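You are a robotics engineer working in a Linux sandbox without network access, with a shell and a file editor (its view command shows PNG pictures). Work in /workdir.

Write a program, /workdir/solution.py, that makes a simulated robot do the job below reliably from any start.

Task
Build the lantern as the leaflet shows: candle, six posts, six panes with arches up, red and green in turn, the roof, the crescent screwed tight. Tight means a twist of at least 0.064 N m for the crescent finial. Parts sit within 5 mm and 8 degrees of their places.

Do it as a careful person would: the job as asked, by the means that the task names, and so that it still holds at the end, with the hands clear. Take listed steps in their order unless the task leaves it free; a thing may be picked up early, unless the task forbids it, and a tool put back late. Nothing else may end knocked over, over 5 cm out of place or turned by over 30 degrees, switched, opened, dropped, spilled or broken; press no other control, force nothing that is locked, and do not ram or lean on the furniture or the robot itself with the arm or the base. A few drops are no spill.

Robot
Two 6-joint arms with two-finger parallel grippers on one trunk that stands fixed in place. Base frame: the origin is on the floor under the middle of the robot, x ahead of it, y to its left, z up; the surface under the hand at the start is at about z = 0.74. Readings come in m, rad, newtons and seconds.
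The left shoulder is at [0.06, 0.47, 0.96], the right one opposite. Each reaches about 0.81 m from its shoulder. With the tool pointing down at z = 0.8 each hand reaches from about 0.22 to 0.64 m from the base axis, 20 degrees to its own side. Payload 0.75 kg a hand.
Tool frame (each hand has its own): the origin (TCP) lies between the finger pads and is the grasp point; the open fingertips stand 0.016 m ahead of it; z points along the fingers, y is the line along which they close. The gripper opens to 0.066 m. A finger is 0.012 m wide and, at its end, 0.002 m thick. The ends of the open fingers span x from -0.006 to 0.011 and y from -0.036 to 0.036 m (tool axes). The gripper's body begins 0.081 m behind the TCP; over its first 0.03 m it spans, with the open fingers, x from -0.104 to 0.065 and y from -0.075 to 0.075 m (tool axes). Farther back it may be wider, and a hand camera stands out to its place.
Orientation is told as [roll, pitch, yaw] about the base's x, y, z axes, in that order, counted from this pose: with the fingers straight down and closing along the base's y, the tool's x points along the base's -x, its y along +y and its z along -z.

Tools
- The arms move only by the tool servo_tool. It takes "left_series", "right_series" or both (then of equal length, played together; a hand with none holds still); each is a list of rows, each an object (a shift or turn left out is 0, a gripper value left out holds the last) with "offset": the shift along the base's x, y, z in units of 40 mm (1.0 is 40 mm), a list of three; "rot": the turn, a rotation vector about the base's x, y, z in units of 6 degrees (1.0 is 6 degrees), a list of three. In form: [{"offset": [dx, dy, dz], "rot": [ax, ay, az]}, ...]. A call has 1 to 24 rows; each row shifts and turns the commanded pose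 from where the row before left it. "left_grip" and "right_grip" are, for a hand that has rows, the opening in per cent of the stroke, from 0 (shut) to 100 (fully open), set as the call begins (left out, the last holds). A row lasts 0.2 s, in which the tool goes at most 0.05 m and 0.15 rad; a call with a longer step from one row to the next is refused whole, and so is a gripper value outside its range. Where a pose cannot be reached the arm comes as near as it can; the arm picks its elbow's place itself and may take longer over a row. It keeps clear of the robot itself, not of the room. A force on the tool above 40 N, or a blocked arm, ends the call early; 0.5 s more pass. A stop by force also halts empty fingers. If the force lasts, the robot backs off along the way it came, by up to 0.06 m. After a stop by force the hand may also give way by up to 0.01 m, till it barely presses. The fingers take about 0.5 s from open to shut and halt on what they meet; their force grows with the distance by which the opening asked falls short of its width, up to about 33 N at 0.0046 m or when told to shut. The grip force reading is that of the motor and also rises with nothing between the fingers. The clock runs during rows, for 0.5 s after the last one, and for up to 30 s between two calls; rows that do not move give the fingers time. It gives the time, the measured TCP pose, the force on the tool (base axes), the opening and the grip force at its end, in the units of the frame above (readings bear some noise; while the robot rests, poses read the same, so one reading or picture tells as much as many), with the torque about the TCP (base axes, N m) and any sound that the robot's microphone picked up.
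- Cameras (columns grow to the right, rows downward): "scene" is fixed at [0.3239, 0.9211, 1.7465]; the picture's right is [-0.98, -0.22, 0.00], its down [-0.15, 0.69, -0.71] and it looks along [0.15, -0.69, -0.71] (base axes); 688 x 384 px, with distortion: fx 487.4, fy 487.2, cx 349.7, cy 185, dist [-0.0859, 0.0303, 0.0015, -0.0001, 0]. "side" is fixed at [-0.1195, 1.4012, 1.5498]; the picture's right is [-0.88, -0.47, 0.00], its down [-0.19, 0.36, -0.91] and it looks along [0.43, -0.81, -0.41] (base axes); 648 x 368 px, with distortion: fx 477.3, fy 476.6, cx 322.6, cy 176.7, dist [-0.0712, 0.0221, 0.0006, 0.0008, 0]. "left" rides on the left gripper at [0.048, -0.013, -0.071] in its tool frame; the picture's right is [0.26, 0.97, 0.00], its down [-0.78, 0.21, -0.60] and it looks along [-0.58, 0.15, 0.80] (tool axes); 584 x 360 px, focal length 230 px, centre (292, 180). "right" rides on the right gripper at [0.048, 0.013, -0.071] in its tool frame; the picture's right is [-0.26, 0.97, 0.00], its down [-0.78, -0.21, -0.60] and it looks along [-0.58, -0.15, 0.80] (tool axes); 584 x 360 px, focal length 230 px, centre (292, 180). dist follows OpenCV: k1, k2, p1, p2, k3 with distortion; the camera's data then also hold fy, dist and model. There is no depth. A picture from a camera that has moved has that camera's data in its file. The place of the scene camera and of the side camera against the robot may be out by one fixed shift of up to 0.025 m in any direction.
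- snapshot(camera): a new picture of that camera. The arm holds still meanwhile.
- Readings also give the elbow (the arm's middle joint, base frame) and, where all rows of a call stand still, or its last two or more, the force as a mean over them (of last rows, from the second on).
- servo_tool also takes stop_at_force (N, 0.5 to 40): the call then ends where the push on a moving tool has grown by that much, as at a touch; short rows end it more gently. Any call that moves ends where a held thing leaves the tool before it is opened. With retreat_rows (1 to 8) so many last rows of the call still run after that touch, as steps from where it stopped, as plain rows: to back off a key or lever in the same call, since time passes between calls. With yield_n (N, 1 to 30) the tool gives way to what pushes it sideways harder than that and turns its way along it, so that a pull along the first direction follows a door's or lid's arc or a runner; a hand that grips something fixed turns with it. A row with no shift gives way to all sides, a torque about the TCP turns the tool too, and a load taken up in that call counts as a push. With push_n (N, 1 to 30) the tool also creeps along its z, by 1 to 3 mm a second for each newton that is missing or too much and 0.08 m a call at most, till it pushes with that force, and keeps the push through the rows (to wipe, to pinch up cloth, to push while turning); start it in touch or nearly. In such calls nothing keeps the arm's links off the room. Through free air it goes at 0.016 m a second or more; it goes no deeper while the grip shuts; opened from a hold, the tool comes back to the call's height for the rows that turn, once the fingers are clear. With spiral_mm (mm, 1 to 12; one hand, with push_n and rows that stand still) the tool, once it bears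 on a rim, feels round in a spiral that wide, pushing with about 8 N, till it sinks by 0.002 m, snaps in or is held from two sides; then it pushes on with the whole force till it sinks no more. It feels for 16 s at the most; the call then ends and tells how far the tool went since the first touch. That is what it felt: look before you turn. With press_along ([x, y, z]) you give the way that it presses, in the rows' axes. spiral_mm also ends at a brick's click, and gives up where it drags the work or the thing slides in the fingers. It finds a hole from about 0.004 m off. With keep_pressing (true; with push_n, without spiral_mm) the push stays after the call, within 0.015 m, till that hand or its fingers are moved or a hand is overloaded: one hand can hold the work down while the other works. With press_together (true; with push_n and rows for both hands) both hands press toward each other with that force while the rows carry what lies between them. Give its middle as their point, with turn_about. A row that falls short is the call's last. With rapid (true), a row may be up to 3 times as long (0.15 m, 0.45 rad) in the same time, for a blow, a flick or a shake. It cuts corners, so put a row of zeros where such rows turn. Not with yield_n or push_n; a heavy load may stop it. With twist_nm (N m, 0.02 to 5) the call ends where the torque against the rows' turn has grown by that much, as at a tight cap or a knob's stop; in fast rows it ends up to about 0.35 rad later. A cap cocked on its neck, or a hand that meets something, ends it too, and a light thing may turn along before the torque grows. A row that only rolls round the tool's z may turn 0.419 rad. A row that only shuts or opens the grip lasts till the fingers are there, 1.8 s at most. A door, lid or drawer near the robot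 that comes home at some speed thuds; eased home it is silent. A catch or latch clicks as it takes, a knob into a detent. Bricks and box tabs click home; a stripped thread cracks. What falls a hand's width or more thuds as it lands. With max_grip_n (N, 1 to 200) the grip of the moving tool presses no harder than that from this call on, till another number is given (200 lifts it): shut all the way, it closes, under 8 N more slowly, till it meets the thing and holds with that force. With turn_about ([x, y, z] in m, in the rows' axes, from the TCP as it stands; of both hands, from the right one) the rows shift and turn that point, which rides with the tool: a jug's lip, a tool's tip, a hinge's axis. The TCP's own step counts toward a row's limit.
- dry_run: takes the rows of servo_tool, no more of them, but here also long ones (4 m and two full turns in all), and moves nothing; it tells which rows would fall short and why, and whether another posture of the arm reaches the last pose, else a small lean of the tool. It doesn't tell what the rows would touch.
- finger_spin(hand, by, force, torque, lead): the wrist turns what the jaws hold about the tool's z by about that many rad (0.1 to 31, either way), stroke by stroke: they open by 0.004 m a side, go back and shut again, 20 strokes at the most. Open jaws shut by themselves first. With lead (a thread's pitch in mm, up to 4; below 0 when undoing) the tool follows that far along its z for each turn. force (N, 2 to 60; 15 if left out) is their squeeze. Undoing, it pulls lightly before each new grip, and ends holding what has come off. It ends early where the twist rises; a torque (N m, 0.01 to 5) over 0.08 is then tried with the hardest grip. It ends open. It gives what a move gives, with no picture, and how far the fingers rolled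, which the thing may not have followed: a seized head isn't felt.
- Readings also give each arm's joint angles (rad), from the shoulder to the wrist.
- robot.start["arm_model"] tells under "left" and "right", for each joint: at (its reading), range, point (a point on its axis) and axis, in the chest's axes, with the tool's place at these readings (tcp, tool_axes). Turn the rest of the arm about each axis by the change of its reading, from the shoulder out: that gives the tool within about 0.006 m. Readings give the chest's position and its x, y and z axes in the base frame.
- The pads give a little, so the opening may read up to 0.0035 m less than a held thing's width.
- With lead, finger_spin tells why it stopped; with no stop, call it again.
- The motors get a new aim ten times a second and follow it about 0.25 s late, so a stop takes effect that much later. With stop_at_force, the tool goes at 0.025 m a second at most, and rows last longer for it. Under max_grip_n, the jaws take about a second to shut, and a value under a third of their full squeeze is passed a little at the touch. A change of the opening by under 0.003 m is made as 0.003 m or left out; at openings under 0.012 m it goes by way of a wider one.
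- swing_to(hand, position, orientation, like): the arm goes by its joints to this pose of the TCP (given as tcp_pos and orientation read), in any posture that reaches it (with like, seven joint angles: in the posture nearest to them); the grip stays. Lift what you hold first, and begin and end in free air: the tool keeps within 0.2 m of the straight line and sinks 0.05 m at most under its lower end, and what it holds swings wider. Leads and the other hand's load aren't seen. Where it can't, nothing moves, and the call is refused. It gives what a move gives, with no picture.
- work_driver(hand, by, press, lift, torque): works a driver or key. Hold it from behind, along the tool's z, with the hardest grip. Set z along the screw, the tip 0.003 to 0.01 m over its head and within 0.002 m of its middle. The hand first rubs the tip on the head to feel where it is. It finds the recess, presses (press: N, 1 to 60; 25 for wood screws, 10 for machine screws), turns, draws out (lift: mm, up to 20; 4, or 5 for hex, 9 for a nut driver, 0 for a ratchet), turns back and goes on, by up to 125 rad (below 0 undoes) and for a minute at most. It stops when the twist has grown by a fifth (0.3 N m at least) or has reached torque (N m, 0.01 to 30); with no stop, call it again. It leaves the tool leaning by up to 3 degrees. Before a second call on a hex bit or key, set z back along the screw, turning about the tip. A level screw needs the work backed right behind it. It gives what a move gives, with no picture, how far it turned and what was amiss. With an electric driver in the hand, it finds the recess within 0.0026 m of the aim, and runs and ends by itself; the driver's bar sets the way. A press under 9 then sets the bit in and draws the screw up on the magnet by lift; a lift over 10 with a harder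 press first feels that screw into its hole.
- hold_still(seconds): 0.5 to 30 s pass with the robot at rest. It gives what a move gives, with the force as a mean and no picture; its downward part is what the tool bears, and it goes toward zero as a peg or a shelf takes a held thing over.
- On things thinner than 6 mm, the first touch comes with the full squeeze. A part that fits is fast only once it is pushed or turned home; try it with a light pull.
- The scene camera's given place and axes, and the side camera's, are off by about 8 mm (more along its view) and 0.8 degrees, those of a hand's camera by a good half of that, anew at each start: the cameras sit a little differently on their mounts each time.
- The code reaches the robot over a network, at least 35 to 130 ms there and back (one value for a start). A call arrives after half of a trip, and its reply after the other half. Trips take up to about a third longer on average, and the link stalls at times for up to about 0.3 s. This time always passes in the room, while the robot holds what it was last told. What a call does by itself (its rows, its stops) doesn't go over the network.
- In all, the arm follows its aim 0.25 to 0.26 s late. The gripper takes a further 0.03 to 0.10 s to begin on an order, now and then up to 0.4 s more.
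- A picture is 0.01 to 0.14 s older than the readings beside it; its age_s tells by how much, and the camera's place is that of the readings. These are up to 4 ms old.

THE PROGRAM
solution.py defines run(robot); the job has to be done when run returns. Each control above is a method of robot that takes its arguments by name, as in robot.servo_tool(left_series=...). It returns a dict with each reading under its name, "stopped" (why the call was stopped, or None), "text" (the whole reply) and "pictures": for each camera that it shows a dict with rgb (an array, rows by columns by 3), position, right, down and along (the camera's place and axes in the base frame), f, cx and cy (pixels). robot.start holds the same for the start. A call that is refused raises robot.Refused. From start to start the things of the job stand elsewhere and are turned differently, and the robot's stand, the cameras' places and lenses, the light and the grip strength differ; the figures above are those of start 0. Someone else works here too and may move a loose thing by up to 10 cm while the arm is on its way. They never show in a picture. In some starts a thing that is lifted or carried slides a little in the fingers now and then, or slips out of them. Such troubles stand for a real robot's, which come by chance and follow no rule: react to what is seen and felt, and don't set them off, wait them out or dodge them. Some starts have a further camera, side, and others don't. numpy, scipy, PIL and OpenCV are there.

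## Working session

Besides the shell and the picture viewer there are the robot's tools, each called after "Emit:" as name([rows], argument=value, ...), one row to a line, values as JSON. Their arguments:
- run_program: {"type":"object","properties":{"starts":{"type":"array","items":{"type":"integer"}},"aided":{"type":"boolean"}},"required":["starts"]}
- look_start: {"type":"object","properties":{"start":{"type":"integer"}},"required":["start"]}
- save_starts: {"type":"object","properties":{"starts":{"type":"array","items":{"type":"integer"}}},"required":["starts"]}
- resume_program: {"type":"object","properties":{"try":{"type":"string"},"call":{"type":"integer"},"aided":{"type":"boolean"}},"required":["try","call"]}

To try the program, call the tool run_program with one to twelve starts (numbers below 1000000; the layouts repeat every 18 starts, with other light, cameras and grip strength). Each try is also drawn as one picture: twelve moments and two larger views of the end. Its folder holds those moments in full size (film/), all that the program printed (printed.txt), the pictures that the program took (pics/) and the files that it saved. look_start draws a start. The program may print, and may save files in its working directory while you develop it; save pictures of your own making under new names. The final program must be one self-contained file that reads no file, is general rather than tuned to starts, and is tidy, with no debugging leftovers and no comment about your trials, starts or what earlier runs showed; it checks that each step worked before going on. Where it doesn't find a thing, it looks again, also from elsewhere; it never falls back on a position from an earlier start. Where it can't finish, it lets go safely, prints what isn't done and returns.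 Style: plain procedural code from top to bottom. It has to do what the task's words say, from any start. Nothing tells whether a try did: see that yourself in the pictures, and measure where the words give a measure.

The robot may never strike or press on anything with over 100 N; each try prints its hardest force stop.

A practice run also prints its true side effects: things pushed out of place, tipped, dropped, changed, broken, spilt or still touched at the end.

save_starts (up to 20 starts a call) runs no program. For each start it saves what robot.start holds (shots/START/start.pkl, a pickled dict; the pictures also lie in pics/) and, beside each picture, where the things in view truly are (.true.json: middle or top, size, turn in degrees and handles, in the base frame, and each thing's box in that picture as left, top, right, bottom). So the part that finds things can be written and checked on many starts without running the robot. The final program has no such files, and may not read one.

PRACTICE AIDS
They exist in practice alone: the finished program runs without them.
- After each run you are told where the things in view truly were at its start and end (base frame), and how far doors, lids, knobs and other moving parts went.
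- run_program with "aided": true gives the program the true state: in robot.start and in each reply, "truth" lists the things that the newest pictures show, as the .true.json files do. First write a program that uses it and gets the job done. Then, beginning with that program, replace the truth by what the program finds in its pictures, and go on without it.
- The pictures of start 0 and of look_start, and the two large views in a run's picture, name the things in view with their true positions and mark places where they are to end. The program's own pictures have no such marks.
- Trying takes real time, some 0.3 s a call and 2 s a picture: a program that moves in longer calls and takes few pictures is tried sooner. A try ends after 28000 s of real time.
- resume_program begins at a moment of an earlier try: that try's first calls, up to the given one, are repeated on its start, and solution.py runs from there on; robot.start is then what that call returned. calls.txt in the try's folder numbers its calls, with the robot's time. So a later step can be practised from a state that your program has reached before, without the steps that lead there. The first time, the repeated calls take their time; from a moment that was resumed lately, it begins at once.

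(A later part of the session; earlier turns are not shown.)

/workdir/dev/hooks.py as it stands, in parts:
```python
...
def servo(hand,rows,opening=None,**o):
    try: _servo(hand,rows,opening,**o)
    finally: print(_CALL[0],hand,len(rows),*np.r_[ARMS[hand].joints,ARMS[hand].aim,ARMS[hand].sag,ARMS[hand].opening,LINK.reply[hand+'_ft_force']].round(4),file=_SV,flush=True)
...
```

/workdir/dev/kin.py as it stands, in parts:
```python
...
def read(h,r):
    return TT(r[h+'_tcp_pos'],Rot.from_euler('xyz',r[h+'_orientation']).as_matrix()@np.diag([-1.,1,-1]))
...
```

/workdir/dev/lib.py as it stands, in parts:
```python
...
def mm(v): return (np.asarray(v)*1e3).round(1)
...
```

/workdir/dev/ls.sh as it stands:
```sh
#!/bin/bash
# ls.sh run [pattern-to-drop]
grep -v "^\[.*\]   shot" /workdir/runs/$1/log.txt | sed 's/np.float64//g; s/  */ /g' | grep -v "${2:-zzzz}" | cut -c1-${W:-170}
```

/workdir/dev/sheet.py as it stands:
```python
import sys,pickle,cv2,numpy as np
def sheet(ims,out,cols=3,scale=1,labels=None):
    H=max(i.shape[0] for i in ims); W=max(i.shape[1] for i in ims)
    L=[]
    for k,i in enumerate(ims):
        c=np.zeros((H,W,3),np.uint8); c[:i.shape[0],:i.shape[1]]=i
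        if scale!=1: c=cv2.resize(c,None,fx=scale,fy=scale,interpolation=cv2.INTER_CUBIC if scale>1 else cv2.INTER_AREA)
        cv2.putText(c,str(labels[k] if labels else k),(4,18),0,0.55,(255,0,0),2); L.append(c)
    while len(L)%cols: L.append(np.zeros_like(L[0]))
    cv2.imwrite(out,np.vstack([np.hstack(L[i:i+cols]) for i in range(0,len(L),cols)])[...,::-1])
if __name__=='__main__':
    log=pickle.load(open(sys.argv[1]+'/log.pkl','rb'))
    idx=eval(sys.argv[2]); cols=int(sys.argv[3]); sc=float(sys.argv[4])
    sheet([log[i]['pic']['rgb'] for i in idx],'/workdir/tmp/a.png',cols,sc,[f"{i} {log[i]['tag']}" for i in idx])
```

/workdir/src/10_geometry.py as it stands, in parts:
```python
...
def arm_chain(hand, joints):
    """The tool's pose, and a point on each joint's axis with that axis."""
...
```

Emit:
run_program(starts=[0,3,5,10,11,17], aided=true)

```text
start 0: the program ran to its end; ended at 1395 s after 1013 calls; force stops 0; side effects: none; picture: runs/033_start0/film.png
truly, at the start (base frame, m): lantern base middle [0.56, 0.064, 0.768], turned -80.0 degrees; battery candle middle [0.387, 0.159, 0.785], turned -122.0 degrees; brass post middle [0.406, 0.338, 0.817], turned -91.0 degrees; red pane middle [0.435, -0.15, 0.816], turned -91.0 degrees; brass post middle [0.406, 0.278, 0.817], turned -91.0 degrees; green pane middle [0.51, -0.15, 0.816], turned -91.0 degrees; brass post middle [0.405, 0.218, 0.817], turned -91.0 degrees; red pane middle [0.585, -0.151, 0.816], turned -91.0 degrees; brass post middle [0.466, 0.337, 0.817], turned -91.0 degrees; green pane middle [0.434, -0.235, 0.816], turned -91.0 degrees; brass post middle [0.466, 0.277, 0.817], turned -91.0 degrees; red pane middle [0.509, -0.235, 0.816], turned -91.0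 degrees; brass post middle [0.465, 0.217, 0.817], turned -91.0 degrees; green pane middle [0.584, -0.236, 0.816], turned -91.0 degrees; lantern roof middle [0.611, 0.302, 0.796], turned 69.0 degrees; crescent finial middle [0.411, -0.042, 0.761], turned -140.0 degrees
truly, at the end (base frame, m): lantern base middle [0.43, 0.085, 0.768], turned -62.0 degrees; battery candle middle [0.429, 0.086, 0.801], turned -121.0 degrees; brass post middle [0.362, 0.087, 0.821], turned -116.0 degrees; red pane middle [0.427, 0.026, 0.82], turned 178.0 degrees; brass post middle [0.394, 0.027, 0.821], turned -121.0 degrees; green pane middle [0.48, 0.054, 0.82], turned -122.0 degrees; brass post middle [0.498, 0.083, 0.821], turned -117.0 degrees; red pane middle [0.38, 0.116, 0.82], turned -122.0 degrees; brass post middle [0.398, 0.145, 0.821], turned -97.0 degrees; green pane middle [0.378, 0.058, 0.82], turned 118.0 degrees; brass post middle [0.466, 0.143, 0.821], turned -88.0 degrees; red pane middle [0.482, 0.112, 0.82], turned -62.0 degrees; brass post middle [0.462, 0.025, 0.821], turned -121.0 degrees; green pane middle [0.432, 0.144, 0.82], turned -2.0 degrees; lantern roof middle [0.43, 0.085, 0.911], turned 58.0 degrees; crescent finial middle [0.43, 0.085, 0.972], turned -24.0 degrees

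start 3: the program ran to its end; ended at 1214 s after 833 calls; force stops 0; side effects: none; picture: runs/033_start3/film.png
truly, at the start (base frame, m): lantern base middle [0.483, -0.008, 0.768], turned -91.0 degrees; battery candle middle [0.309, 0.048, 0.785], turned 37.0 degrees; brass post middle [0.312, 0.284, 0.817], turned -91.0 degrees; red pane middle [0.339, -0.203, 0.816], turned -91.0 degrees; brass post middle [0.311, 0.224, 0.817], turned -91.0 degrees; green pane middle [0.414, -0.204, 0.816], turned -91.0 degrees; brass post middle [0.31, 0.164, 0.817], turned -91.0 degrees; red pane middle [0.489, -0.205, 0.816], turned -91.0 degrees; brass post middle [0.372, 0.284, 0.817], turned -91.0 degrees; green pane middle [0.338, -0.288, 0.816], turned -91.0 degrees; brass post middle [0.371, 0.224, 0.817], turned -91.0 degrees; red pane middle [0.413, -0.289, 0.816], turned -91.0 degrees; brass post middle [0.37, 0.164, 0.817], turned -91.0 degrees; green pane middle [0.488, -0.29, 0.816], turned -91.0 degrees; lantern roof middle [0.544, 0.173, 0.796], turned -180.0 degrees; crescent finial middle [0.412, -0.135, 0.761], turned 14.0 degrees
truly, at the end (base frame, m): lantern base middle [0.337, 0.017, 0.768], turned -77.0 degrees; battery candle middle [0.336, 0.015, 0.8], turned -30.0 degrees; brass post middle [0.321, 0.083, 0.821], turned -106.0 degrees; red pane middle [0.394, 0.031, 0.82], turned 103.0 degrees; brass post middle [0.385, 0.064, 0.822], turned -77.0 degrees; green pane middle [0.377, -0.026, 0.82], turned -137.0 degrees; brass post middle [0.402, -0.002, 0.821], turned -41.0 degrees; red pane middle [0.297, 0.06, 0.82], turned -137.0 degrees; brass post middle [0.271, 0.036, 0.821], turned -132.0 degrees; green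 pane middle [0.353, 0.074, 0.82], turned -17.0 degrees; brass post middle [0.288, -0.03, 0.821], turned -130.0 degrees; red pane middle [0.32, -0.039, 0.82], turned 163.0 degrees; brass post middle [0.353, -0.05, 0.821], turned -69.0 degrees; green pane middle [0.28, 0.004, 0.82], turned -77.0 degrees; lantern roof middle [0.337, 0.017, 0.911], turned 163.0 degrees; crescent finial middle [0.337, 0.017, 0.972], turned -35.0 degrees

start 5: the program ran to its end; ended at 1268 s after 852 calls; force stops 0; side effects: lantern roof is still touched; picture: runs/033_start5/film.png
truly, at the start (base frame, m): lantern base middle [0.528, 0.005, 0.768], turned -177.0 degrees; battery candle middle [0.381, 0.125, 0.785], turned 152.0 degrees; brass post middle [0.345, 0.34, 0.817], turned -90.0 degrees; red pane middle [0.378, -0.148, 0.816], turned -90.0 degrees; brass post middle [0.345, 0.28, 0.817], turned -90.0 degrees; green pane middle [0.453, -0.148, 0.816], turned -90.0 degrees; brass post middle [0.345, 0.22, 0.817], turned -90.0 degrees; red pane middle [0.528, -0.147, 0.816], turned -90.0 degrees; brass post middle [0.405, 0.34, 0.817], turned -90.0 degrees; green pane middle [0.378, -0.233, 0.816], turned -90.0 degrees; brass post middle [0.405, 0.28, 0.817], turned -90.0 degrees; red pane middle [0.453, -0.233, 0.816], turned -90.0 degrees; brass post middle [0.405, 0.22, 0.817], turned -90.0 degrees; green pane middle [0.528, -0.232, 0.816], turned -90.0 degrees; lantern roof middle [0.547, 0.25, 0.796], turned 97.0 degrees; crescent finial middle [0.351, -0.035, 0.761], turned 48.0 degrees
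truly, at the end (base frame, m): lantern base middle [0.383, 0.095, 0.768], turned 175.0 degrees; battery candle middle [0.383, 0.097, 0.8], turned 42.0 degrees; brass post middle [0.354, 0.157, 0.821], turned -128.0 degrees; red pane middle [0.335, 0.128, 0.82], turned -125.0 degrees; brass post middle [0.422, 0.151, 0.821], turned -95.0 degrees; green pane middle [0.432, 0.062, 0.82], turned -125.0 degrees; brass post middle [0.451, 0.089, 0.821], turned -70.0 degrees; red pane middle [0.378, 0.036, 0.82], turned 175.0 degrees; brass post middle [0.315, 0.101, 0.821], turned -124.0 degrees; green pane middle [0.332, 0.071, 0.82], turned 115.0 degrees; brass post middle [0.344, 0.04, 0.821], turned -125.0 degrees; red pane middle [0.436, 0.12, 0.82], turned -65.0 degrees; brass post middle [0.412, 0.033, 0.821], turned -127.0 degrees; green pane middle [0.388, 0.154, 0.82], turned -5.0 degrees; lantern roof middle [0.219, 0.179, 0.758], turned -145.0 degrees; crescent finial middle [0.182, 0.179, 0.704], turned -25.0 degrees
FAILED <run_path>.Trouble: the crescent cannot be seen over the roof

start 10: the program ran to its end; ended at 215 s after 125 calls; force stops 0; side effects: lantern finial is still touched; picture: runs/033_start10/film.png
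truly, at the start (base frame, m): lantern base middle [0.49, 0.054, 0.768], turned 165.0 degrees; battery candle middle [0.273, 0.184, 0.785], turned -42.0 degrees; brass post middle [0.303, 0.385, 0.817], turned -91.0 degrees; red pane middle [0.332, -0.103, 0.816], turned -91.0 degrees; brass post middle [0.303, 0.325, 0.817], turned -91.0 degrees; green pane middle [0.407, -0.104, 0.816], turned -91.0 degrees; brass post middle [0.302, 0.265, 0.817], turned -91.0 degrees; red pane middle [0.482, -0.104, 0.816], turned -91.0 degrees; brass post middle [0.363, 0.384, 0.817], turned -91.0 degrees; green pane middle [0.331, -0.188, 0.816], turned -91.0 degrees; brass post middle [0.363, 0.324, 0.817], turned -91.0 degrees; red pane middle [0.406, -0.189, 0.816], turned -91.0 degrees; brass post middle [0.362, 0.264, 0.817], turned -91.0 degrees; green pane middle [0.481, -0.189, 0.816], turned -91.0 degrees; lantern roof middle [0.548, 0.421, 0.796], turned 17.0 degrees; crescent finial middle [0.32, 0.035, 0.779], turned -91.0 degrees
truly, at the end (base frame, m): lantern base middle [0.49, 0.054, 0.768], turned 165.0 degrees; battery candle middle [0.489, 0.057, 0.799], turned 48.0 degrees; brass post middle [0.303, 0.385, 0.817], turned -91.0 degrees; red pane middle [0.332, -0.103, 0.816], turned -91.0 degrees; brass post middle [0.303, 0.325, 0.817], turned -91.0 degrees; green pane middle [0.407, -0.104, 0.816], turned -91.0 degrees; brass post middle [0.302, 0.265, 0.817], turned -91.0 degrees; red pane middle [0.482, -0.104, 0.816], turned -91.0 degrees; brass post middle [0.363, 0.384, 0.817], turned -91.0 degrees; green pane middle [0.331, -0.188, 0.816], turned -91.0 degrees; brass post middle [0.363, 0.324, 0.817], turned -91.0 degrees; red pane middle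 [0.406, -0.189, 0.816], turned -91.0 degrees; brass post middle [0.362, 0.264, 0.817], turned -91.0 degrees; green pane middle [0.481, -0.189, 0.816], turned -91.0 degrees; lantern roof middle [0.548, 0.421, 0.796], turned 17.0 degrees; crescent finial middle [0.292, -0.044, 0.812], turned -90.0 degrees
FAILED <run_path>.Trouble: the hands cannot meet on the crescent

start 11: the program ran to its end; ended at 559 s after 385 calls; force stops 0; side effects: none; picture: runs/033_start11/film.png
truly, at the start (base frame, m): lantern base middle [0.591, 0.056, 0.768], turned -2.0 degrees; battery candle middle [0.376, 0.158, 0.785], turned 103.0 degrees; brass post middle [0.395, 0.39, 0.817], turned -90.0 degrees; red pane middle [0.428, -0.098, 0.816], turned -90.0 degrees; brass post middle [0.395, 0.33, 0.817], turned -90.0 degrees; green pane middle [0.503, -0.098, 0.816], turned -90.0 degrees; brass post middle [0.395, 0.27, 0.817], turned -90.0 degrees; red pane middle [0.578, -0.097, 0.816], turned -90.0 degrees; brass post middle [0.455, 0.39, 0.817], turned -90.0 degrees; green pane middle [0.428, -0.183, 0.816], turned -90.0 degrees; brass post middle [0.455, 0.33, 0.817], turned -90.0 degrees; red pane middle [0.503, -0.183, 0.816], turned -90.0 degrees; brass post middle [0.455, 0.27, 0.817], turned -90.0 degrees; green pane middle [0.578, -0.182, 0.816], turned -90.0 degrees; lantern roof middle [0.61, 0.286, 0.796], turned 119.0 degrees; crescent finial middle [0.423, -0.004, 0.761], turned 86.0 degrees
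truly, at the end (base frame, m): lantern base middle [0.432, 0.144, 0.768], turned -9.0 degrees; battery candle middle [0.431, 0.145, 0.801], turned -41.0 degrees; brass post middle [0.407, 0.207, 0.821], turned -95.0 degrees; red pane middle [0.561, 0.169, 0.76], turned -91.0 degrees; brass post middle [0.475, 0.196, 0.821], turned -100.0 degrees; green pane middle [0.502, -0.097, 0.816], turned -90.0 degrees; brass post middle [0.499, 0.133, 0.821], turned -98.0 degrees; red pane middle [0.579, -0.097, 0.816], turned -90.0 degrees; brass post middle [0.365, 0.154, 0.821], turned -129.0 degrees; green pane middle [0.427, -0.182, 0.816], turned -90.0 degrees; brass post middle [0.389, 0.091, 0.821], turned -98.0 degrees; red pane middle [0.502, -0.182, 0.816], turned -90.0 degrees; brass post middle [0.456, 0.08, 0.821], turned -99.0 degrees; green pane middle [0.579, -0.182, 0.816], turned -90.0 degrees; lantern roof middle [0.609, 0.287, 0.796], turned 119.0 degrees; crescent finial middle [0.421, -0.004, 0.761], turned 86.0 degrees
FAILED <run_path>.Trouble: no grip on the red pane is within reach

start 17: the program ran to its end; ended at 1288 s after 906 calls; force stops 0; side effects: none; picture: runs/033_start17/film.png
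truly, at the start (base frame, m): lantern base middle [0.589, 0.039, 0.768], turned -93.0 degrees; battery candle middle [0.365, 0.075, 0.785], turned -57.0 degrees; brass post middle [0.407, 0.321, 0.817], turned -92.0 degrees; red pane middle [0.424, -0.167, 0.816], turned -92.0 degrees; brass post middle [0.405, 0.261, 0.817], turned -92.0 degrees; green pane middle [0.499, -0.169, 0.816], turned -92.0 degrees; brass post middle [0.403, 0.201, 0.817], turned -92.0 degrees; red pane middle [0.574, -0.172, 0.816], turned -92.0 degrees; brass post middle [0.467, 0.319, 0.817], turned -92.0 degrees; green pane middle [0.421, -0.252, 0.816], turned -92.0 degrees; brass post middle [0.465, 0.259, 0.817], turned -92.0 degrees; red pane middle [0.496, -0.254, 0.816], turned -92.0 degrees; brass post middle [0.463, 0.199, 0.817], turned -92.0 degrees; green pane middle [0.571, -0.257, 0.816], turned -92.0 degrees; lantern roof middle [0.629, 0.341, 0.796], turned 2.0 degrees; crescent finial middle [0.479, -0.098, 0.761], turned 153.0 degrees
truly, at the end (base frame, m): lantern base middle [0.432, 0.09, 0.768], turned -115.0 degrees; battery candle middle [0.43, 0.091, 0.8], turned -171.0 degrees; brass post middle [0.393, 0.146, 0.822], turned -119.0 degrees; red pane middle [0.437, 0.032, 0.82], turned 5.0 degrees; brass post middle [0.461, 0.152, 0.822], turned -112.0 degrees; green pane middle [0.383, 0.057, 0.82], turned -55.0 degrees; brass post middle [0.498, 0.097, 0.822], turned -144.0 degrees; red pane middle [0.379, 0.116, 0.82], turned 65.0 degrees; brass post middle [0.365, 0.084, 0.822], turned -119.0 degrees; green pane middle [0.485, 0.065, 0.82], turned -115.0 degrees; brass post middle [0.403, 0.029, 0.821], turned -119.0 degrees; red pane middle [0.481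, 0.124, 0.82], turned -55.0 degrees; brass post middle [0.471, 0.035, 0.821], turned -89.0 degrees; green pane middle [0.426, 0.149, 0.82], turned 5.0 degrees; lantern roof middle [0.432, 0.09, 0.911], turned -57.0 degrees; crescent finial middle [0.432, 0.09, 0.972], turned -20.0 degrees
```

```bash
cd /workdir; sed -n 1,40p /tmp/mon.txt | cut -c1-110; for s in 0 3 5 10 11 17; do echo == $s; ls -la --time-style=full-iso runs/033_start$s/log.txt | cut -c30-70; grep "TROUBLE\|SOUND\|STOPPED\|LOST\|not seen" runs/033_start$s/log.txt | cut -c1-140; done
```

```text
06:47:54
Mem:            3984         340        3558          13         311        3644
    1 root      10 -10   66868  14612  10136 S   9.9   0.4   1:03.92 process_a+
    2 root      20   0       0      0      0 S   0.0   0.0   0:00.00 kthreadd
    3 root      20   0       0      0      0 S   0.0   0.0   0:00.00 pool_work+
    4 root       0 -20       0      0      0 I   0.0   0.0   0:00.00 kworker/R+
    5 root       0 -20       0      0      0 I   0.0   0.0   0:00.00 kworker/R+
06:49:54
Mem:            3984         947        2820          13         443        3037
 6983 agent     20   0  529628 146896  58720 R  68.7   3.6   0:21.90 python3.13
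 7003 agent     20   0  535240 152764  58796 R  68.7   3.7   0:16.48 python3.13
 6968 agent     20   0  555244 171784  58728 R  45.8   4.2   0:18.61 python3.13
    1 root      10 -10   74168  20220  10136 S   0.0   0.5   1:04.90 process_a+
    2 root      20   0       0      0      0 S   0.0   0.0   0:00.00 kthreadd
06:51:54
Mem:            3984         969        2719          13         525        3015
 6991 agent     20   0  539348 155940  58740 R  98.4   3.8   0:35.88 python3.13
 7011 agent     20   0  516556 133328  58812 R  88.6   3.3   0:42.45 python3.13
 6963 agent     20   0   19656  15960   8740 S   4.9   0.4   0:00.81 python3.13
 6984 agent     20   0   19600  15936   8772 S   4.9   0.4   0:00.81 python3.13
 6987 agent     20   0  546912 163420  58752 S   4.9   4.0   0:42.40 python3.13
06:53:55
Mem:            3984         882        2796          13         535        3102
 7003 agent     20   0  541576 158184  58796 R  93.8   3.9   0:52.27 python3.13
 6991 agent     20   0  539348 155940  58740 R  79.7   3.8   0:49.07 python3.13
    1 root      10 -10   73116  19632  10136 S   4.7   0.5   1:07.07 process_a+
    2 root      20   0       0      0      0 S   0.0   0.0   0:00.00 kthreadd
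    3 root      20   0       0      0      0 S   0.0   0.0   0:00.00 pool_work+
06:55:55
Mem:            3984         860        2797          13         558        3124
    1 root      10 -10   73436  19952  10136 S   4.9   0.5   1:08.19 process_a+
 6984 agent     20   0   19600  15984   8772 S   4.9   0.4   0:01.82 python3.13
 6987 agent     20   0  546912 163428  58752 S   4.9   4.0   1:08.80 python3.13
    2 root      20   0       0      0      0 S   0.0   0.0   0:00.00 kthreadd
    3 root      20   0       0      0      0 S   0.0   0.0   0:00.00 pool_work+
06:57:55
Mem:            3984         872        2813          13         531        3112
 7003 agent     20   0  541576 158316  58796 R  69.2   3.9   1:13.17 python3.13
    1 root      10 -10   73048  19564  10136 S   0.0   0.5   1:09.15 process_a+
    2 root      20   0       0      0      0 S   0.0   0.0   0:00.00 kthreadd
== 0
3 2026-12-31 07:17:59.858417826 +0000 run
[  98.6 c57] TROUBLE install the candle does not sit right
[ 349.1 c233] TROUBLE install the post does not sit right
[ 662.7 c464] TROUBLE install the green pane does not sit right
[ 699.4 c498] TROUBLE install the green pane does not sit right
[ 786.7 c574] TROUBLE install the green pane does not go into its seat
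[ 917.0 c665] TROUBLE install the green pane does not sit right
[ 965.8 c700] TROUBLE install the green pane does not sit right
== 3
6 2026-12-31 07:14:57.714410143 +0000 run
[  72.7 c33] not seen before the grip: candle
[  81.5 c37] TROUBLE install the candle is not where it was
[ 216.8 c126] TROUBLE install the candle does not go into its seat
[ 584.7 c392] TROUBLE install the green pane does not sit right
== 5
5 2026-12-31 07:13:09.546405581 +0000 run
[ 165.6 c87] STOPPED servo_tool stopped in row 14 (left hand): the held thing left the tool; the commanded pose is now the measured one
[ 169.4 c87] TROUBLE move_base stopped in row 14 (left hand): the held thing left the tool; the commanded pose is now the measured one
[ 738.5 c498] TROUBLE install the green pane does not sit right
[ 902.4 c613] TROUBLE install the green pane does not sit right
[1188.8 c798] TROUBLE tighten the crescent cannot be seen over the roof
[1211.3 c815] TROUBLE tighten the crescent cannot be seen over the roof
[1237.7 c833] TROUBLE tighten the crescent cannot be seen over the roof
[1267.6 c852] TROUBLE tighten the crescent cannot be seen over the roof
== 10
 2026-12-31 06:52:12.078352543 +0000 runs
[ 101.5 c56] TROUBLE install the candle does not sit right
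[ 187.2 c111] TROUBLE move_base the hands cannot meet on the crescent
[ 194.8 c116] TROUBLE move_base the hands cannot meet on the crescent
[ 206.1 c121] TROUBLE move_base the hands cannot meet on the crescent
[ 214.5 c125] TROUBLE move_base the hands cannot meet on the crescent
== 11
3 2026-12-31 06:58:20.938368101 +0000 run
[ 125.3 c67] STOPPED servo_tool stopped in row 17 (left hand): the held thing left the tool; the commanded pose is now the measured one
[ 129.7 c67] TROUBLE move_base stopped in row 17 (left hand): the held thing left the tool; the commanded pose is now the measured one
[ 421.2 c286] TROUBLE install the post does not go into its seat
[ 495.4 c345] TROUBLE install the red pane does not sit right
[ 517.9 c360] TROUBLE install the left hand missed the red pane
[ 555.7 c382] TROUBLE install no grip on the red pane is within reach
[ 557.8 c385] TROUBLE install no grip on the red pane is within reach
== 17
3 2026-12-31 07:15:15.774410905 +0000 run
[ 131.6 c73] STOPPED servo_tool stopped in row 11 (left hand): the held thing left the tool; the commanded pose is now the measured one
[ 134.8 c73] TROUBLE move_base stopped in row 11 (left hand): the held thing left the tool; the commanded pose is now the measured one
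[ 175.6 c101] STOPPED servo_tool stopped in row 15 (left hand): the held thing left the tool; the commanded pose is now the measured one
[ 179.7 c101] TROUBLE move_base stopped in row 15 (left hand): the held thing left the tool; the commanded pose is now the measured one
```

```bash
cd /workdir; for s in 0 3 5 10 11 17; do echo == $s; grep "TRUTH candle\|seat candle\|hover candle" -A0 runs/033_start$s/log.txt | grep -v "^--" | sed 's/  */ /g' | cut -c1-110;  bash dev/ls.sh 033_start$s | grep "base at\|base grip\|drawn\|building pl\|STOPPED" | cut -c1-100; done
```

```text
== 0
[ 92.7 c50] hover candle [-0.65 -0.36 6.88]
[ 98.6 c57] TRUTH candle [0.561, 0.063] can r4 z799 t9
[ 98.6 c57] seat candle [ -0.19 -1.15 0.42 -138.97 -9.56 -0.35]
[ 127.5 c78] hover candle [ 0.24 -0.51 9.91]
[ 133.5 c85] TRUTH candle [0.561, 0.063] can r0 z802 t1
[ 133.5 c85] seat candle [-0.23 -0.17 2.46 -0.18 3.73 0.17]
[ 136.5 c87] base at [(0.645), (0.734)]
[ 136.5 c87] building place [426. 96. 750.1] [(0.523), (0.674)]
[ 136.5 c87] base grip left [-0.65 0.92 1.09 -0.41 0.87 0.87]
[ 154.9 c95] drawn [-10.23 -7.33 -0. ] 758.27 [15.1, -6.3, -9.9]
[ 156.3 c96] drawn [ 0.09 -1.21 -0. ] 758.55 [12.5, -2.9, -9.2]
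[ 163.8 c102] base at [(0.53), (0.669)]
== 3
[ 193.7 c100] hover candle [-0.56 -0.18 10.76]
[ 198.2 c106] hover candle [-0.09 0.18 12.86]
[ 205.5 c114] hover candle [ 1.08 0.1 11.59]
[ 213.4 c123] hover candle [ 0.42 -0.42 10.32]
[ 224.8 c136] hover candle [ 0.41 -0.11 16.54]
[ 231.8 c143] TRUTH candle [0.483, -0.008] can r1 z800 t6
[ 231.8 c143] seat candle [ -0.72 0.75 1.7 41.8 -74.01 -0.42]
[ 234.7 c145] base at [(0.638), (0.629)]
[ 234.7 c145] building place [336. 36. 752.68] [(0.514), (0.576)]
[ 234.7 c145] base grip right [ 0.81 0.87 1.2 0.37 0.84 -0.99]
[ 249.3 c153] drawn [-26.04 13.7 -0. ] 758.14 [18.7, 4.2, -9.7]
[ 250.7 c154] drawn [ 0.1 -0.65 -0. ] 759.02 [17.0, 2.8, -7.2]
[ 258.3 c160] base at [(0.529), (0.563)]
== 5
[ 89.3 c47] hover candle [-0.09 -0.52 8.38]
[ 95.7 c54] TRUTH candle [0.528, 0.005] can r1 z802 t1
[ 95.7 c54] seat candle [ 0.26 -0.6 2.51 -2.41 1.15 0.13]
[ 99.8 c56] base at [(0.665), (0.671)]
[ 99.8 c56] building place [390. 90. 751.12] [(0.503), (0.65)]
[ 155.8 c78] base grip left [-0.86 1.07 0.8 -0.02 0.92 0.11]
[ 165.6 c87] STOPPED servo_tool stopped in row 14 (left hand): the held thing left the tool; the com
[ 196.9 c107] base at [(0.596), (0.652)]
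[ 196.9 c107] building place [390. 90. 752.73] [(0.503), (0.65)]
[ 196.9 c107] base grip left [-0.85 0.87 1.14 0.05 1.18 1.31]
[ 212.9 c117] drawn [-2.49 -5.93 -0. ] 760.3 [15.6, -13.3, -13.0]
[ 214.0 c118] drawn [ 0.69 -3.46 -0. ] 760.87 [-4.8, 10.6, -7.3]
[ 222.2 c124] base at [(0.499), (0.654)]
== 10
[ 94.6 c49] hover candle [0.79 0.37 8.55]
[ 101.5 c56] TRUTH candle [0.49, 0.054] can r4 z800 t9
[ 101.5 c56] seat candle [ -0.16 -1.25 1.27 -128.82 13.95 -0.76]
[ 126.4 c77] hover candle [ 0.22 -0.07 9.65]
[ 133.4 c84] TRUTH candle [0.49, 0.054] can r3 z799 t6
[ 133.4 c84] seat candle [ -0.87 0.2 0.9 -83.41 55.91 0.03]
[ 137.0 c86] base at [(0.6), (0.68)]
[ 137.0 c86] building place [348. 54. 751.57] [(0.506), (0.598)]
[ 194.8 c116] base at [(0.6), (0.679)]
[ 194.8 c116] building place [348. 54. 752.22] [(0.506), (0.598)]
[ 206.1 c121] base at [(0.6), (0.679)]
[ 206.1 c121] building place [348. 54. 752.28] [(0.506), (0.598)]
[ 214.5 c125] base at [(0.6), (0.678)]
[ 214.5 c125] building place [348. 54. 752.29] [(0.506), (0.598)]
== 11
[ 90.4 c47] hover candle [0.39 0.22 9.74]
[ 96.6 c54] TRUTH candle [0.591, 0.056] can r1 z801 t0
[ 96.6 c54] seat candle [0.4 0.51 2.06 5.83 6.63 0.25]
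[ 105.8 c57] base at [(0.676), (0.75)]
[ 105.8 c57] building place [438. 138. 751.87] [(0.503), (0.716)]
[ 105.8 c57] base grip left [-0.7 1.06 0.82 -0.17 0.92 -2.69]
[ 125.3 c67] STOPPED servo_tool stopped in row 17 (left hand): the held thing left the tool; the com
[ 172.3 c90] base at [(0.574), (0.717)]
[ 172.3 c90] building place [438. 138. 752.74] [(0.503), (0.716)]
[ 172.3 c90] base grip left [-0.72 0.79 1.3 0.02 1.08 1.52]
[ 188.8 c100] drawn [ 3.19 -4.56 -0. ] 759.8 [14.6, -11.5, -14.1]
[ 196.3 c106] base at [(0.497), (0.719)]
== 17
[ 104.6 c56] hover candle [-0.45 -0.1 8.98]
[ 111.3 c63] TRUTH candle [0.589, 0.039] can r1 z801 t0
[ 111.3 c63] seat candle [ 0.43 -0.57 1.89 12.58 3.46 0.3 ]
[ 115.4 c65] base at [(0.68), (0.743)]
[ 115.4 c65] building place [420. 78. 751.87] [(0.532), (0.656)]
[ 115.4 c65] base grip left [-0.82 1.09 0.81 0.24 0.65 -0.39]
[ 131.6 c73] STOPPED servo_tool stopped in row 11 (left hand): the held thing left the tool; the com
[ 163.1 c93] base at [(0.642), (0.722)]
[ 163.1 c93] building place [420. 78. 753.36] [(0.532), (0.656)]
[ 163.1 c93] base grip left [-0.71 1.02 0.85 -0.17 1.18 1.15]
[ 175.6 c101] STOPPED servo_tool stopped in row 15 (left hand): the held thing left the tool; the co
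[ 214.6 c122] base at [(0.529), (0.68)]
```

```bash
cd /workdir; cat > dev/sv.py <<'E'
"""sv.py run first last : tool path from the servo log"""
exec(open('/workdir/dev/lib.py').read())
run,a,b=sys.argv[1],int(sys.argv[2]),int(sys.argv[3])
for l in open(f'/workdir/runs/{run}/servo.txt'):
    w=l.split()
    if a<=int(w[0])<=b:
        v=np.array(w[3:],float); T=arm_chain(w[1],v[:6])[0]; C=arm_chain(w[1],v[6:12])[0]
        print(w[0],w[1][0],w[2],mm(T[:3,3]),'lead',mm(C[:3,3]-T[:3,3]),'lean %.2f'%np.arccos(-T[2,2]),'w',mm(v[18]),'f',v[19:22])
E
python3 dev/sv.py 033_start5 84 90; echo; python3 dev/sv.py 033_start5 114 119; echo;  python3 dev/sv.py 033_start17 70 74; echo; python3 dev/sv.py 033_start17 98 102;echo; python3 dev/sv.py 033_start11 64 68; bash dev/ls.sh 033_start17 | sed -n '/base grip/,/TROUBLE/p' | head -12 | cut -c1-120
```

```text
84 l 2 [480.9 -23.6 776.3] lead [ 1.2 -4.6  8.7] lean 0.36 w 25.7 f [-12.1  13.9   1.9]
85 l 1 [480.9 -23.7 776.3] lead [ 1.2 -4.5  8.7] lean 0.36 w 9.4 f [-7.   7.9  3.6]
86 l 4 [479.1 -22.1 776.3] lead [  7.6 -10.8  44.4] lean 0.34 w 9.6 f [  4.4  -3.5 -11.9]
87 l 18 [368.5  41.8 788.1] lead [0. 0. 0.] lean 0.36 w 0.0 f [-1.9  3.1 -0.5]
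88 l 2 [368.1  41.6 788.1] lead [ 1.6 -1.4  3.1] lean 0.36 w 0.0 f [-3.2  3.3 -0.8]
89 l 2 [368.2  41.4 788.3] lead [ 1.3 -1.3  2.9] lean 0.36 w 0.0 f [-1.8  1.3 -1.1]
90 l 1 [368.2  41.  788.5] lead [ 1.3 -0.9  2.8] lean 0.36 w 25.0 f [-2.7  3.8 -0.6]

114 l 2 [417.4  76.  778.1] lead [-2.7  1.3 -4.6] lean 0.05 w 25.7 f [-1.1  2.2  1.8]
115 l 1 [417.1  76.1 778.1] lead [-2.3  1.2 -4.6] lean 0.05 w 9.4 f [-8.2 10.6  1.7]
116 l 4 [415.3  77.8 779.5] lead [ 3.4 -4.8 25.3] lean 0.07 w 9.4 f [  0.8   0.1 -14.6]
117 l 11 [340.3 134.6 786. ] lead [-5.5 -4.3 13. ] lean 0.05 w 9.6 f [ 15.6 -13.3 -13. ]
118 l 2 [337.3 132.2 787.1] lead [-5.4 -6.2 -0.6] lean 0.06 w 9.6 f [-4.8 10.6 -7.3]
119 l 2 [337.2 132.6 786.4] lead [-3.9  2.7 -3.2] lean 0.06 w 9.4 f [ 6.4 -7.  -0.9]

70 l 4 [552.6 -13.4 784.9] lead [ 4.2 -2.5 10.6] lean 0.62 w 25.5 f [-14.8  16.3   3. ]
71 l 1 [552.9 -13.2 784.7] lead [ 3.9 -2.7 10.8] lean 0.62 w 9.5 f [-14.1  15.9   3.5]
72 l 3 [551.4 -12.4 784.9] lead [ 6.6 -4.4 41.7] lean 0.61 w 9.5 f [ 20.6 -22.  -11.1]
73 l 16 [453.6   2.  791. ] lead [0. 0. 0.] lean 0.61 w 0.0 f [-2.3  3.8  0.9]
74 l 2 [453.6   2.  791.2] lead [ 0.7 -1.4  4.9] lean 0.61 w 0.0 f [-3.2  6.6 -0.6]

98 l 4 [491.   60.6 784.7] lead [ -2.1   1.8 -10.1] lean 0.19 w 24.9 f [-3.5  2.1  3.6]
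99 l 1 [490.8  60.8 783.1] lead [-1.9  1.6 -8.5] lean 0.19 w 9.5 f [-14.9  13.    3.2]
100 l 4 [489.3  63.4 783.4] lead [ 4.5 -2.4 23.9] lean 0.18 w 9.5 f [  4.2  -4.2 -13. ]
101 l 15 [360.7 106.2 795.1] lead [0. 0. 0.] lean 0.18 w 0.0 f [ 4.  -3.4 -0.4]
102 l 2 [354.3 117.9 779.8] lead [ 1.  -2.1  7.3] lean 0.16 w 0.0 f [ 8.5 -9.7 -4.3]

64 l 2 [537.4  35.6 777.5] lead [ 1.7 -5.4 11. ] lean 0.37 w 24.8 f [-14.   12.1   2.4]
65 l 1 [536.6  35.2 777.3] lead [ 2.5 -5.  11.1] lean 0.36 w 9.2 f [ 3.2 -2.3  4.8]
66 l 3 [534.6  37.5 777.6] lead [  9.  -10.5  45.9] lean 0.35 w 9.2 f [  0.5   0.  -11.4]
67 l 19 [398.9 106.4 790.4] lead [0. 0. 0.] lean 0.37 w 0.0 f [-3.   3.2  0.4]
68 l 2 [399.3 105.3 790.6] lead [ 1.  -0.5  4.3] lean 0.38 w 0.0 f [ 2.8 -2.6 -1.4]
[ 115.4 c65] base grip left [-0.82 1.09 0.81 0.24 0.65 -0.39]
[ 129.4 c70] at grip base [-0.03 -0.02 -0.23 1.34 0.63 5.07]
[ 130.4 c71] gripped 9.5 9.3
[ 131.6 c73] STOPPED servo_tool stopped in row 11 (left hand): the held thing left the tool; the commanded pose is now t
[ 134.8 c73] TROUBLE move_base stopped in row 11 (left hand): the held thing left the tool; the commanded pose is now th
[ 163.1 c93] base grip left [-0.71 1.02 0.85 -0.17 1.18 1.15]
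[ 173.2 c98] at grip base [-0.03 0.31 -2.18 -3.62 -3.59 0.37]
[ 174.2 c99] gripped 9.5 9.3
[ 175.6 c101] STOPPED servo_tool stopped in row 15 (left hand): the held thing left the tool; the commanded pose is now 
[ 179.7 c101] TROUBLE move_base stopped in row 15 (left hand): the held thing left the tool; the commanded pose is now t
```

View /workdir/runs/033_start5/film.png

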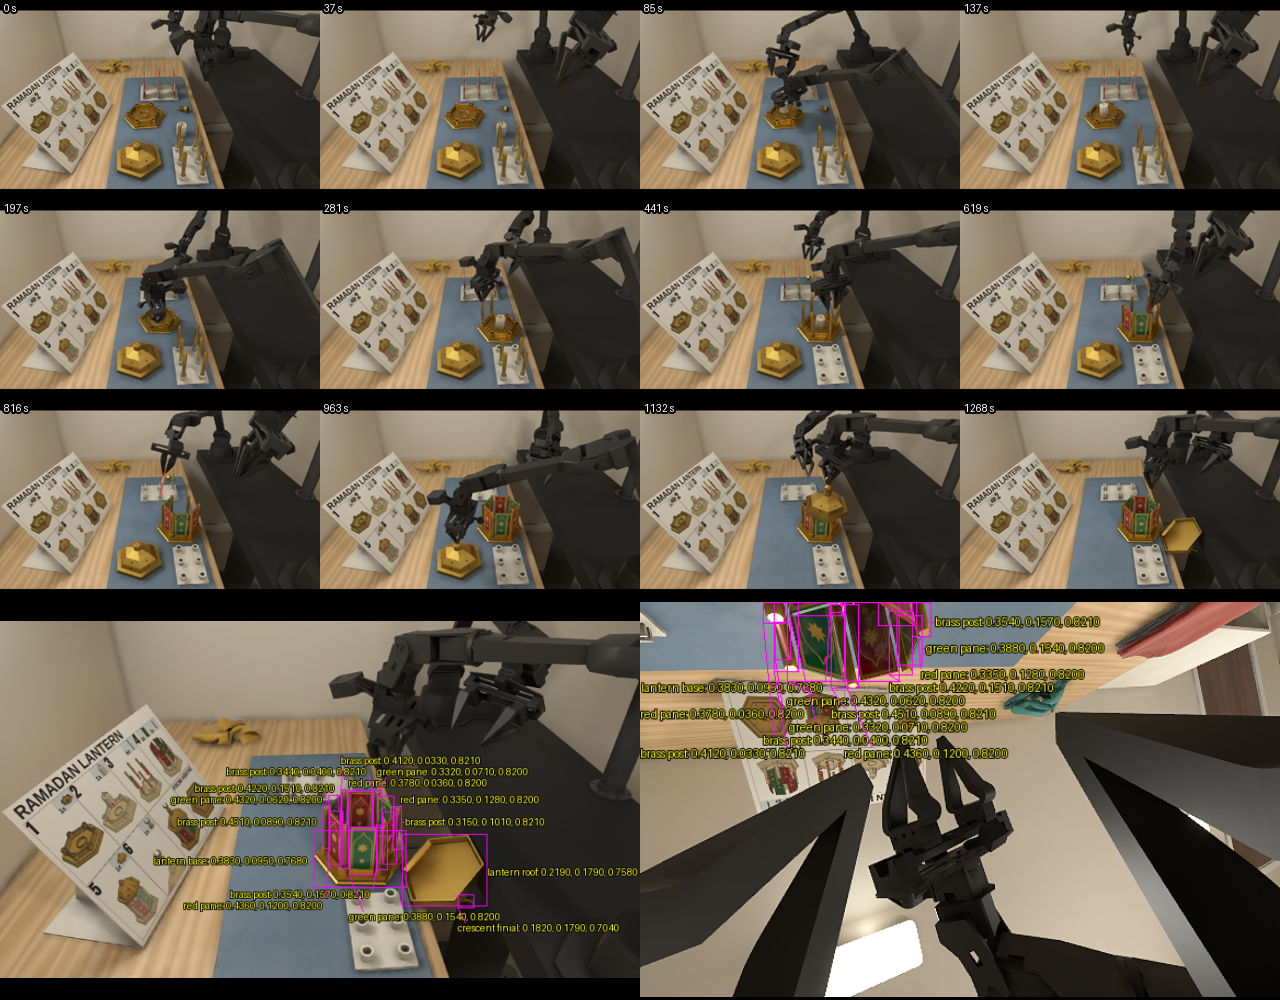

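```bash
cd /workdir; awk '/CHECKPOINT panes/,0' runs/033_start5/log.txt | sed 's/  */ /g' | grep -v endings | awk '/CHECKPOINT started/{f=1} f||!/ shot /' | cut -c1-110 | head -90; python3 dev/sv.py 033_start5 735 775
```

```text
[ 955.4 c649] CHECKPOINT panes call 649
[ 959.3 c651] pick roof left lean 0.2 [ 0.68 -1.17 79.94] [-0.44 0.67 1.36 0.05 0.95 -0.09]
[ 967.8 c657] at grip roof [ -1.12 -0.69 0.78 -2.81 -10.24 -0.81]
[ 968.9 c658] gripped 25.2 25.2
[ 970.5 c660] install roof left [-0.84 0.41 1.41 -0.02 1.17 0.26]
[ 984.0 c671] hover roof [ 0.26 0.06 16.83]
[ 985.4 c672] down [-1.42 0.41 1.54] [2.2, -1.9, 2.5]
[ 986.4 c673] down [-0.36 -0.58 0.96] [8.2, -9.4, 0.8]
[ 990.3 c678] TRUTH roof [0.383, 0.095] roo r1 z911 t0 y0
[ 990.3 c678] seat roof [-0.36 -0.6 -0.71 -1.04 -0.77 -5.3 ]
[ 990.3 c678] CHECKPOINT roof call 678
[ 995.6 c680] pick crescent right lean 0.1 [-0. 6.24 1.17] [0.33 0.44 2.02 0.11 0.76 0.91]
[1003.9 c684] at grip crescent [-0.32 0.15 -0.28 -3.33 -0.6 -2.32]
[1004.9 c685] gripped 25.9 26.4
[1006.5 c687] handover crescent [ 0. 0. 41.] [0.54 0.58 1.44 1.29 1.55 0.74] [-1.23 0.47 1.2 0.62 1. 1.07]
[1024.6 c697] at grip crescent [ -1.01 0.21 -1.37 4.43 -12.5 5.14]
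[1025.7 c698] gripped 2.2 3.0
[1047.6 c714] hover [-0.3 1.15 13.08]
[1049.8 c718] down [0.02 0.19 6.11]
[1059.2 c722] CHECKPOINT started call 722
[1067.7 c725] shot 207 left roof 0.73/270/s3.3
[1067.7 c725] shot 207 left crescent 0.76/118/s0.8
[1067.7 c726] shot 208 right roof 0.77/308/s1.3
[1067.7 c726] shot 208 right crescent 0.78/94/s1.0
[1070.2 c728] moon 5.53 [-0.5 0.38 0.56 -0.3 -8.36 -5.29] roof -0.02
[1074.7 c731] turn 0.54 0.06 1.9
[1077.1 c732] turn 1.65 0.04 1.9
[1079.5 c733] turn 2.7 0.03 1.9
[1091.0 c738] shot 209 left roof 0.68/274/s5.6 MOVED
[1091.0 c738] shot 209 left crescent 0.78/114/s1.5
[1091.0 c739] shot 210 right roof 0.73/329/s0.7
[1091.0 c739] shot 210 right crescent 0.83/80/s0.5
[1094.8 c742] moon 5.14 [ -0.37 -0.34 -0.95 6.71 -11.67 -12.07] roof -0.13
[1099.5 c745] turn 0.71 0.01 1.9
[1101.9 c746] turn 1.81 0.05 1.9
[1104.1 c747] turn 2.7 0.05 1.9
[1114.7 c752] shot 211 left roof X0.43/275/s5.5 MOVED
[1114.7 c752] shot 211 left crescent X0.26/111/s2.2
[1114.7 c753] shot 212 right roof X0.69/323/s6.5 MOVED
[1114.7 c753] shot 212 right crescent X0.27/88/s1.3
[1114.7 c754] shot 213 right crescent X0.29/92/s3.2
[1114.7 c754] shot 213 right roof X0.69/323/s6.1 MOVED
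[1121.5 c756] shot 214 right crescent 0.73/107/s3.5
[1121.5 c756] shot 214 right roof 0.79/291/s5.3 MOVED
[1121.5 c757] shot 215 right roof 0.78/293/s0.8
[1121.5 c757] shot 215 right crescent 0.80/114/s1.7
[1125.6 c760] moon 3.28 [ 0.73 -0.17 0.35 4.26 1.42 -4.53] roof -0.22
[1129.1 c762] turn 0.67 0.07 1.9
[1131.5 c763] turn 1.77 0.0 1.9
[1133.8 c764] turn 2.7 0.05 1.9
[1144.4 c769] shot 216 left roof X0.30/291/s4.7 MOVED
[1144.4 c769] shot 216 left crescent X0.27/115/s3.6
[1144.4 c770] shot 217 right roof X0.36/287/s3.6
[1144.4 c770] shot 217 right crescent 0.77/125/s4.2 MOVED
[1144.4 c771] shot 218 right crescent 0.79/124/s0.9
[1144.4 c771] shot 218 right roof X0.40/304/s3.4
[1149.5 c773] shot 219 right crescent 0.84/97/s4.5
[1149.5 c773] shot 219 right roof X0.76/271/s6.9 MOVED
[1149.5 c774] shot 220 right crescent 0.84/99/s1.2
[1149.5 c774] shot 220 right roof 0.76/272/s5.4 MOVED
[1151.6 c775] moon 2.92 [ 0.27 0.08 -0.24 1.93 -3.04 4.35] roof -0.37
[1155.0 c777] turn 0.69 -0.0 1.9
[1157.5 c778] turn 1.79 0.01 1.9
[1159.7 c779] turn 2.71 0.02 1.9
[1170.2 c784] shot 221 left roof X0.26/283/s1.7
[1170.2 c784] shot 221 left crescent X0.38/117/s3.6
[1170.2 c785] shot 222 right roof X0.24/291/s3.2 MOVED
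[1170.2 c785] shot 222 right crescent X0.15/109/s1.2
[1170.2 c786] shot 223 right crescent X0.14/109/s0.9
[1170.2 c786] shot 223 right roof X0.20/273/s0.8
[1174.8 c788] shot 224 right crescent X0.13/110/s1.5
[1174.8 c788] shot 224 right roof X0.20/316/s2.2
[1174.8 c789] shot 225 right roof X0.20/317/s2.2
[1174.8 c789] shot 225 right crescent X0.16/118/s2.3
[1178.3 c791] shot 226 right roof X0.20/318/s2.2
[1178.3 c791] shot 226 right crescent X0.36/79/s3.0 MOVED
[1181.7 c793] shot 227 right crescent X0.27/91/s2.3
[1181.7 c793] shot 227 right roof X0.30/310/s4.0
[1184.6 c795] shot 228 right crescent X0.19/90/s1.7
[1184.6 c795] shot 228 right roof X0.27/365/s5.4
[1184.6 c796] shot 229 right roof X0.20/347/s1.6
[1184.6 c796] shot 229 right crescent X0.21/90/s2.0
[1188.8 c798] shot 230 right roof X0.27/357/s2.9
[1188.8 c798] shot 230 right crescent X0.31/66/s1.6
[1188.8 c798] TROUBLE tighten the crescent cannot be seen over the roof
[1192.2 c802] shot 231 left roof X0.27/276/s2.8
[1192.2 c802] shot 231 left crescent X0.43/106/s3.6
[1192.2 c803] shot 232 right roof X0.26/356/s3.0
[1192.2 c803] shot 232 right crescent X0.32/67/s1.8
[1192.2 c804] shot 233 right crescent X0.30/65/s1.7
735 l 1 [ 383.1  105.9 1009.7] lead [-1.7  4.7 -3.9] lean 0.08 w 45.8 f [-10.9  11.7  -6.1]
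737 l 37 [386.9 104.  990.6] lead [-5.1  4.5  8.7] lean 0.07 w 45.8 f [ 12.1 -14.7   3.1]
740 l 3 [381.6 118.  995.2] lead [-3.4  6.7  7.3] lean 0.03 w 45.8 f [ 10.1 -12.4   3.7]
741 l 2 [383.7 117.7 995.2] lead [-3.8  6.   7.4] lean 0.04 w 45.8 f [ 8.6 -8.9  1.9]
742 l 2 [383.6 118.  995.3] lead [-4.2  7.1  7.2] lean 0.04 w 45.8 f [ 3.2 -3.6 -1.9]
743 l 1 [383.4 118.5 995.6] lead [-4.   6.6  6.9] lean 0.04 w 1.9 f [ 2.6 -4.4  0.6]
744 l 2 [383.3 118.8 995.3] lead [-4.3  6.7  2.3] lean 0.04 w 1.9 f [  9.7 -11.5   5.8]
745 l 9 [381.9 119.6 995.2] lead [ -2.2   5.3 -11.5] lean 0.05 w 1.9 f [-5.   5.1  2.8]
746 l 9 [383.6 118.  995.2] lead [-2.8  3.5 -7.3] lean 0.04 w 1.9 f [-3.4  5.   0.6]
747 l 8 [382.5 121.6 997.1] lead [-4.7  3.1  3.5] lean 0.02 w 1.9 f [ 2.5 -2.   0.2]
748 l 2 [ 378.4  122.6 1007.6] lead [-1.6  4.9 -2.8] lean 0.04 w 1.9 f [-11.5  10.6  -8.6]
749 l 1 [ 378.6  122.7 1007.7] lead [-1.7  4.8 -2.9] lean 0.04 w 46.1 f [-5.4  4.9 -2.6]
751 l 34 [384.  119.5 994.9] lead [ -5.4   3.9 -10.3] lean 0.03 w 46.1 f [ 2.5 -1.6  5.7]
755 r 23 [425.1 -12.1 966.4] lead [1.7 5.3 9.2] lean 0.94 w 66.0 f [-9.8 -7.6  0. ]
758 l 3 [370.2 127.2 991.6] lead [-5.2  5.5  6.8] lean 0.07 w 46.1 f [  9.6 -10.8   3.2]
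759 l 2 [370.2 127.2 991.6] lead [-3.5  6.5  6.6] lean 0.08 w 46.1 f [  9.8 -11.7   2.8]
760 l 2 [370.6 126.9 991.8] lead [-3.   6.   6.5] lean 0.08 w 46.1 f [ 6.9 -8.   1.6]
761 l 1 [371.6 126.7 992. ] lead [-4.   6.2  6.3] lean 0.09 w 1.9 f [  9.7 -11.8   3.2]
762 l 9 [371.  127.4 992.3] lead [-2.   3.9 -6.4] lean 0.08 w 1.9 f [-3.7  3.7 -0.4]
763 l 9 [368.2 129.3 993.1] lead [-2.4  3.6  5. ] lean 0.06 w 1.9 f [ 0.2 -1.5 -0.5]
764 l 8 [369.3 130.3 997.9] lead [-3.5  2.5  0.2] lean 0.05 w 1.9 f [ 2.5 -1.5 -2. ]
765 l 2 [ 366.6  132.5 1004.9] lead [-2.9  3.7 -0.7] lean 0.03 w 1.9 f [-9.1  8.6 -8.3]
766 l 1 [ 366.4  132.3 1005.8] lead [-2.8  3.9 -1.6] lean 0.04 w 46.3 f [-6.2  6.8 -5.7]
768 l 34 [369.4 127.9 993.6] lead [ -2.8   4.2 -11.8] lean 0.07 w 46.3 f [ 1.9 -1.   5.3]
772 r 15 [371.1 -39.7 972.4] lead [ 0.4  0.1 21.8] lean 0.87 w 66.0 f [ 9.3  8.  -2.1]
775 l 3 [354.4 135.1 990.3] lead [-4.4  5.7  4.3] lean 0.14 w 46.3 f [  9.4 -10.6   2. ]
```

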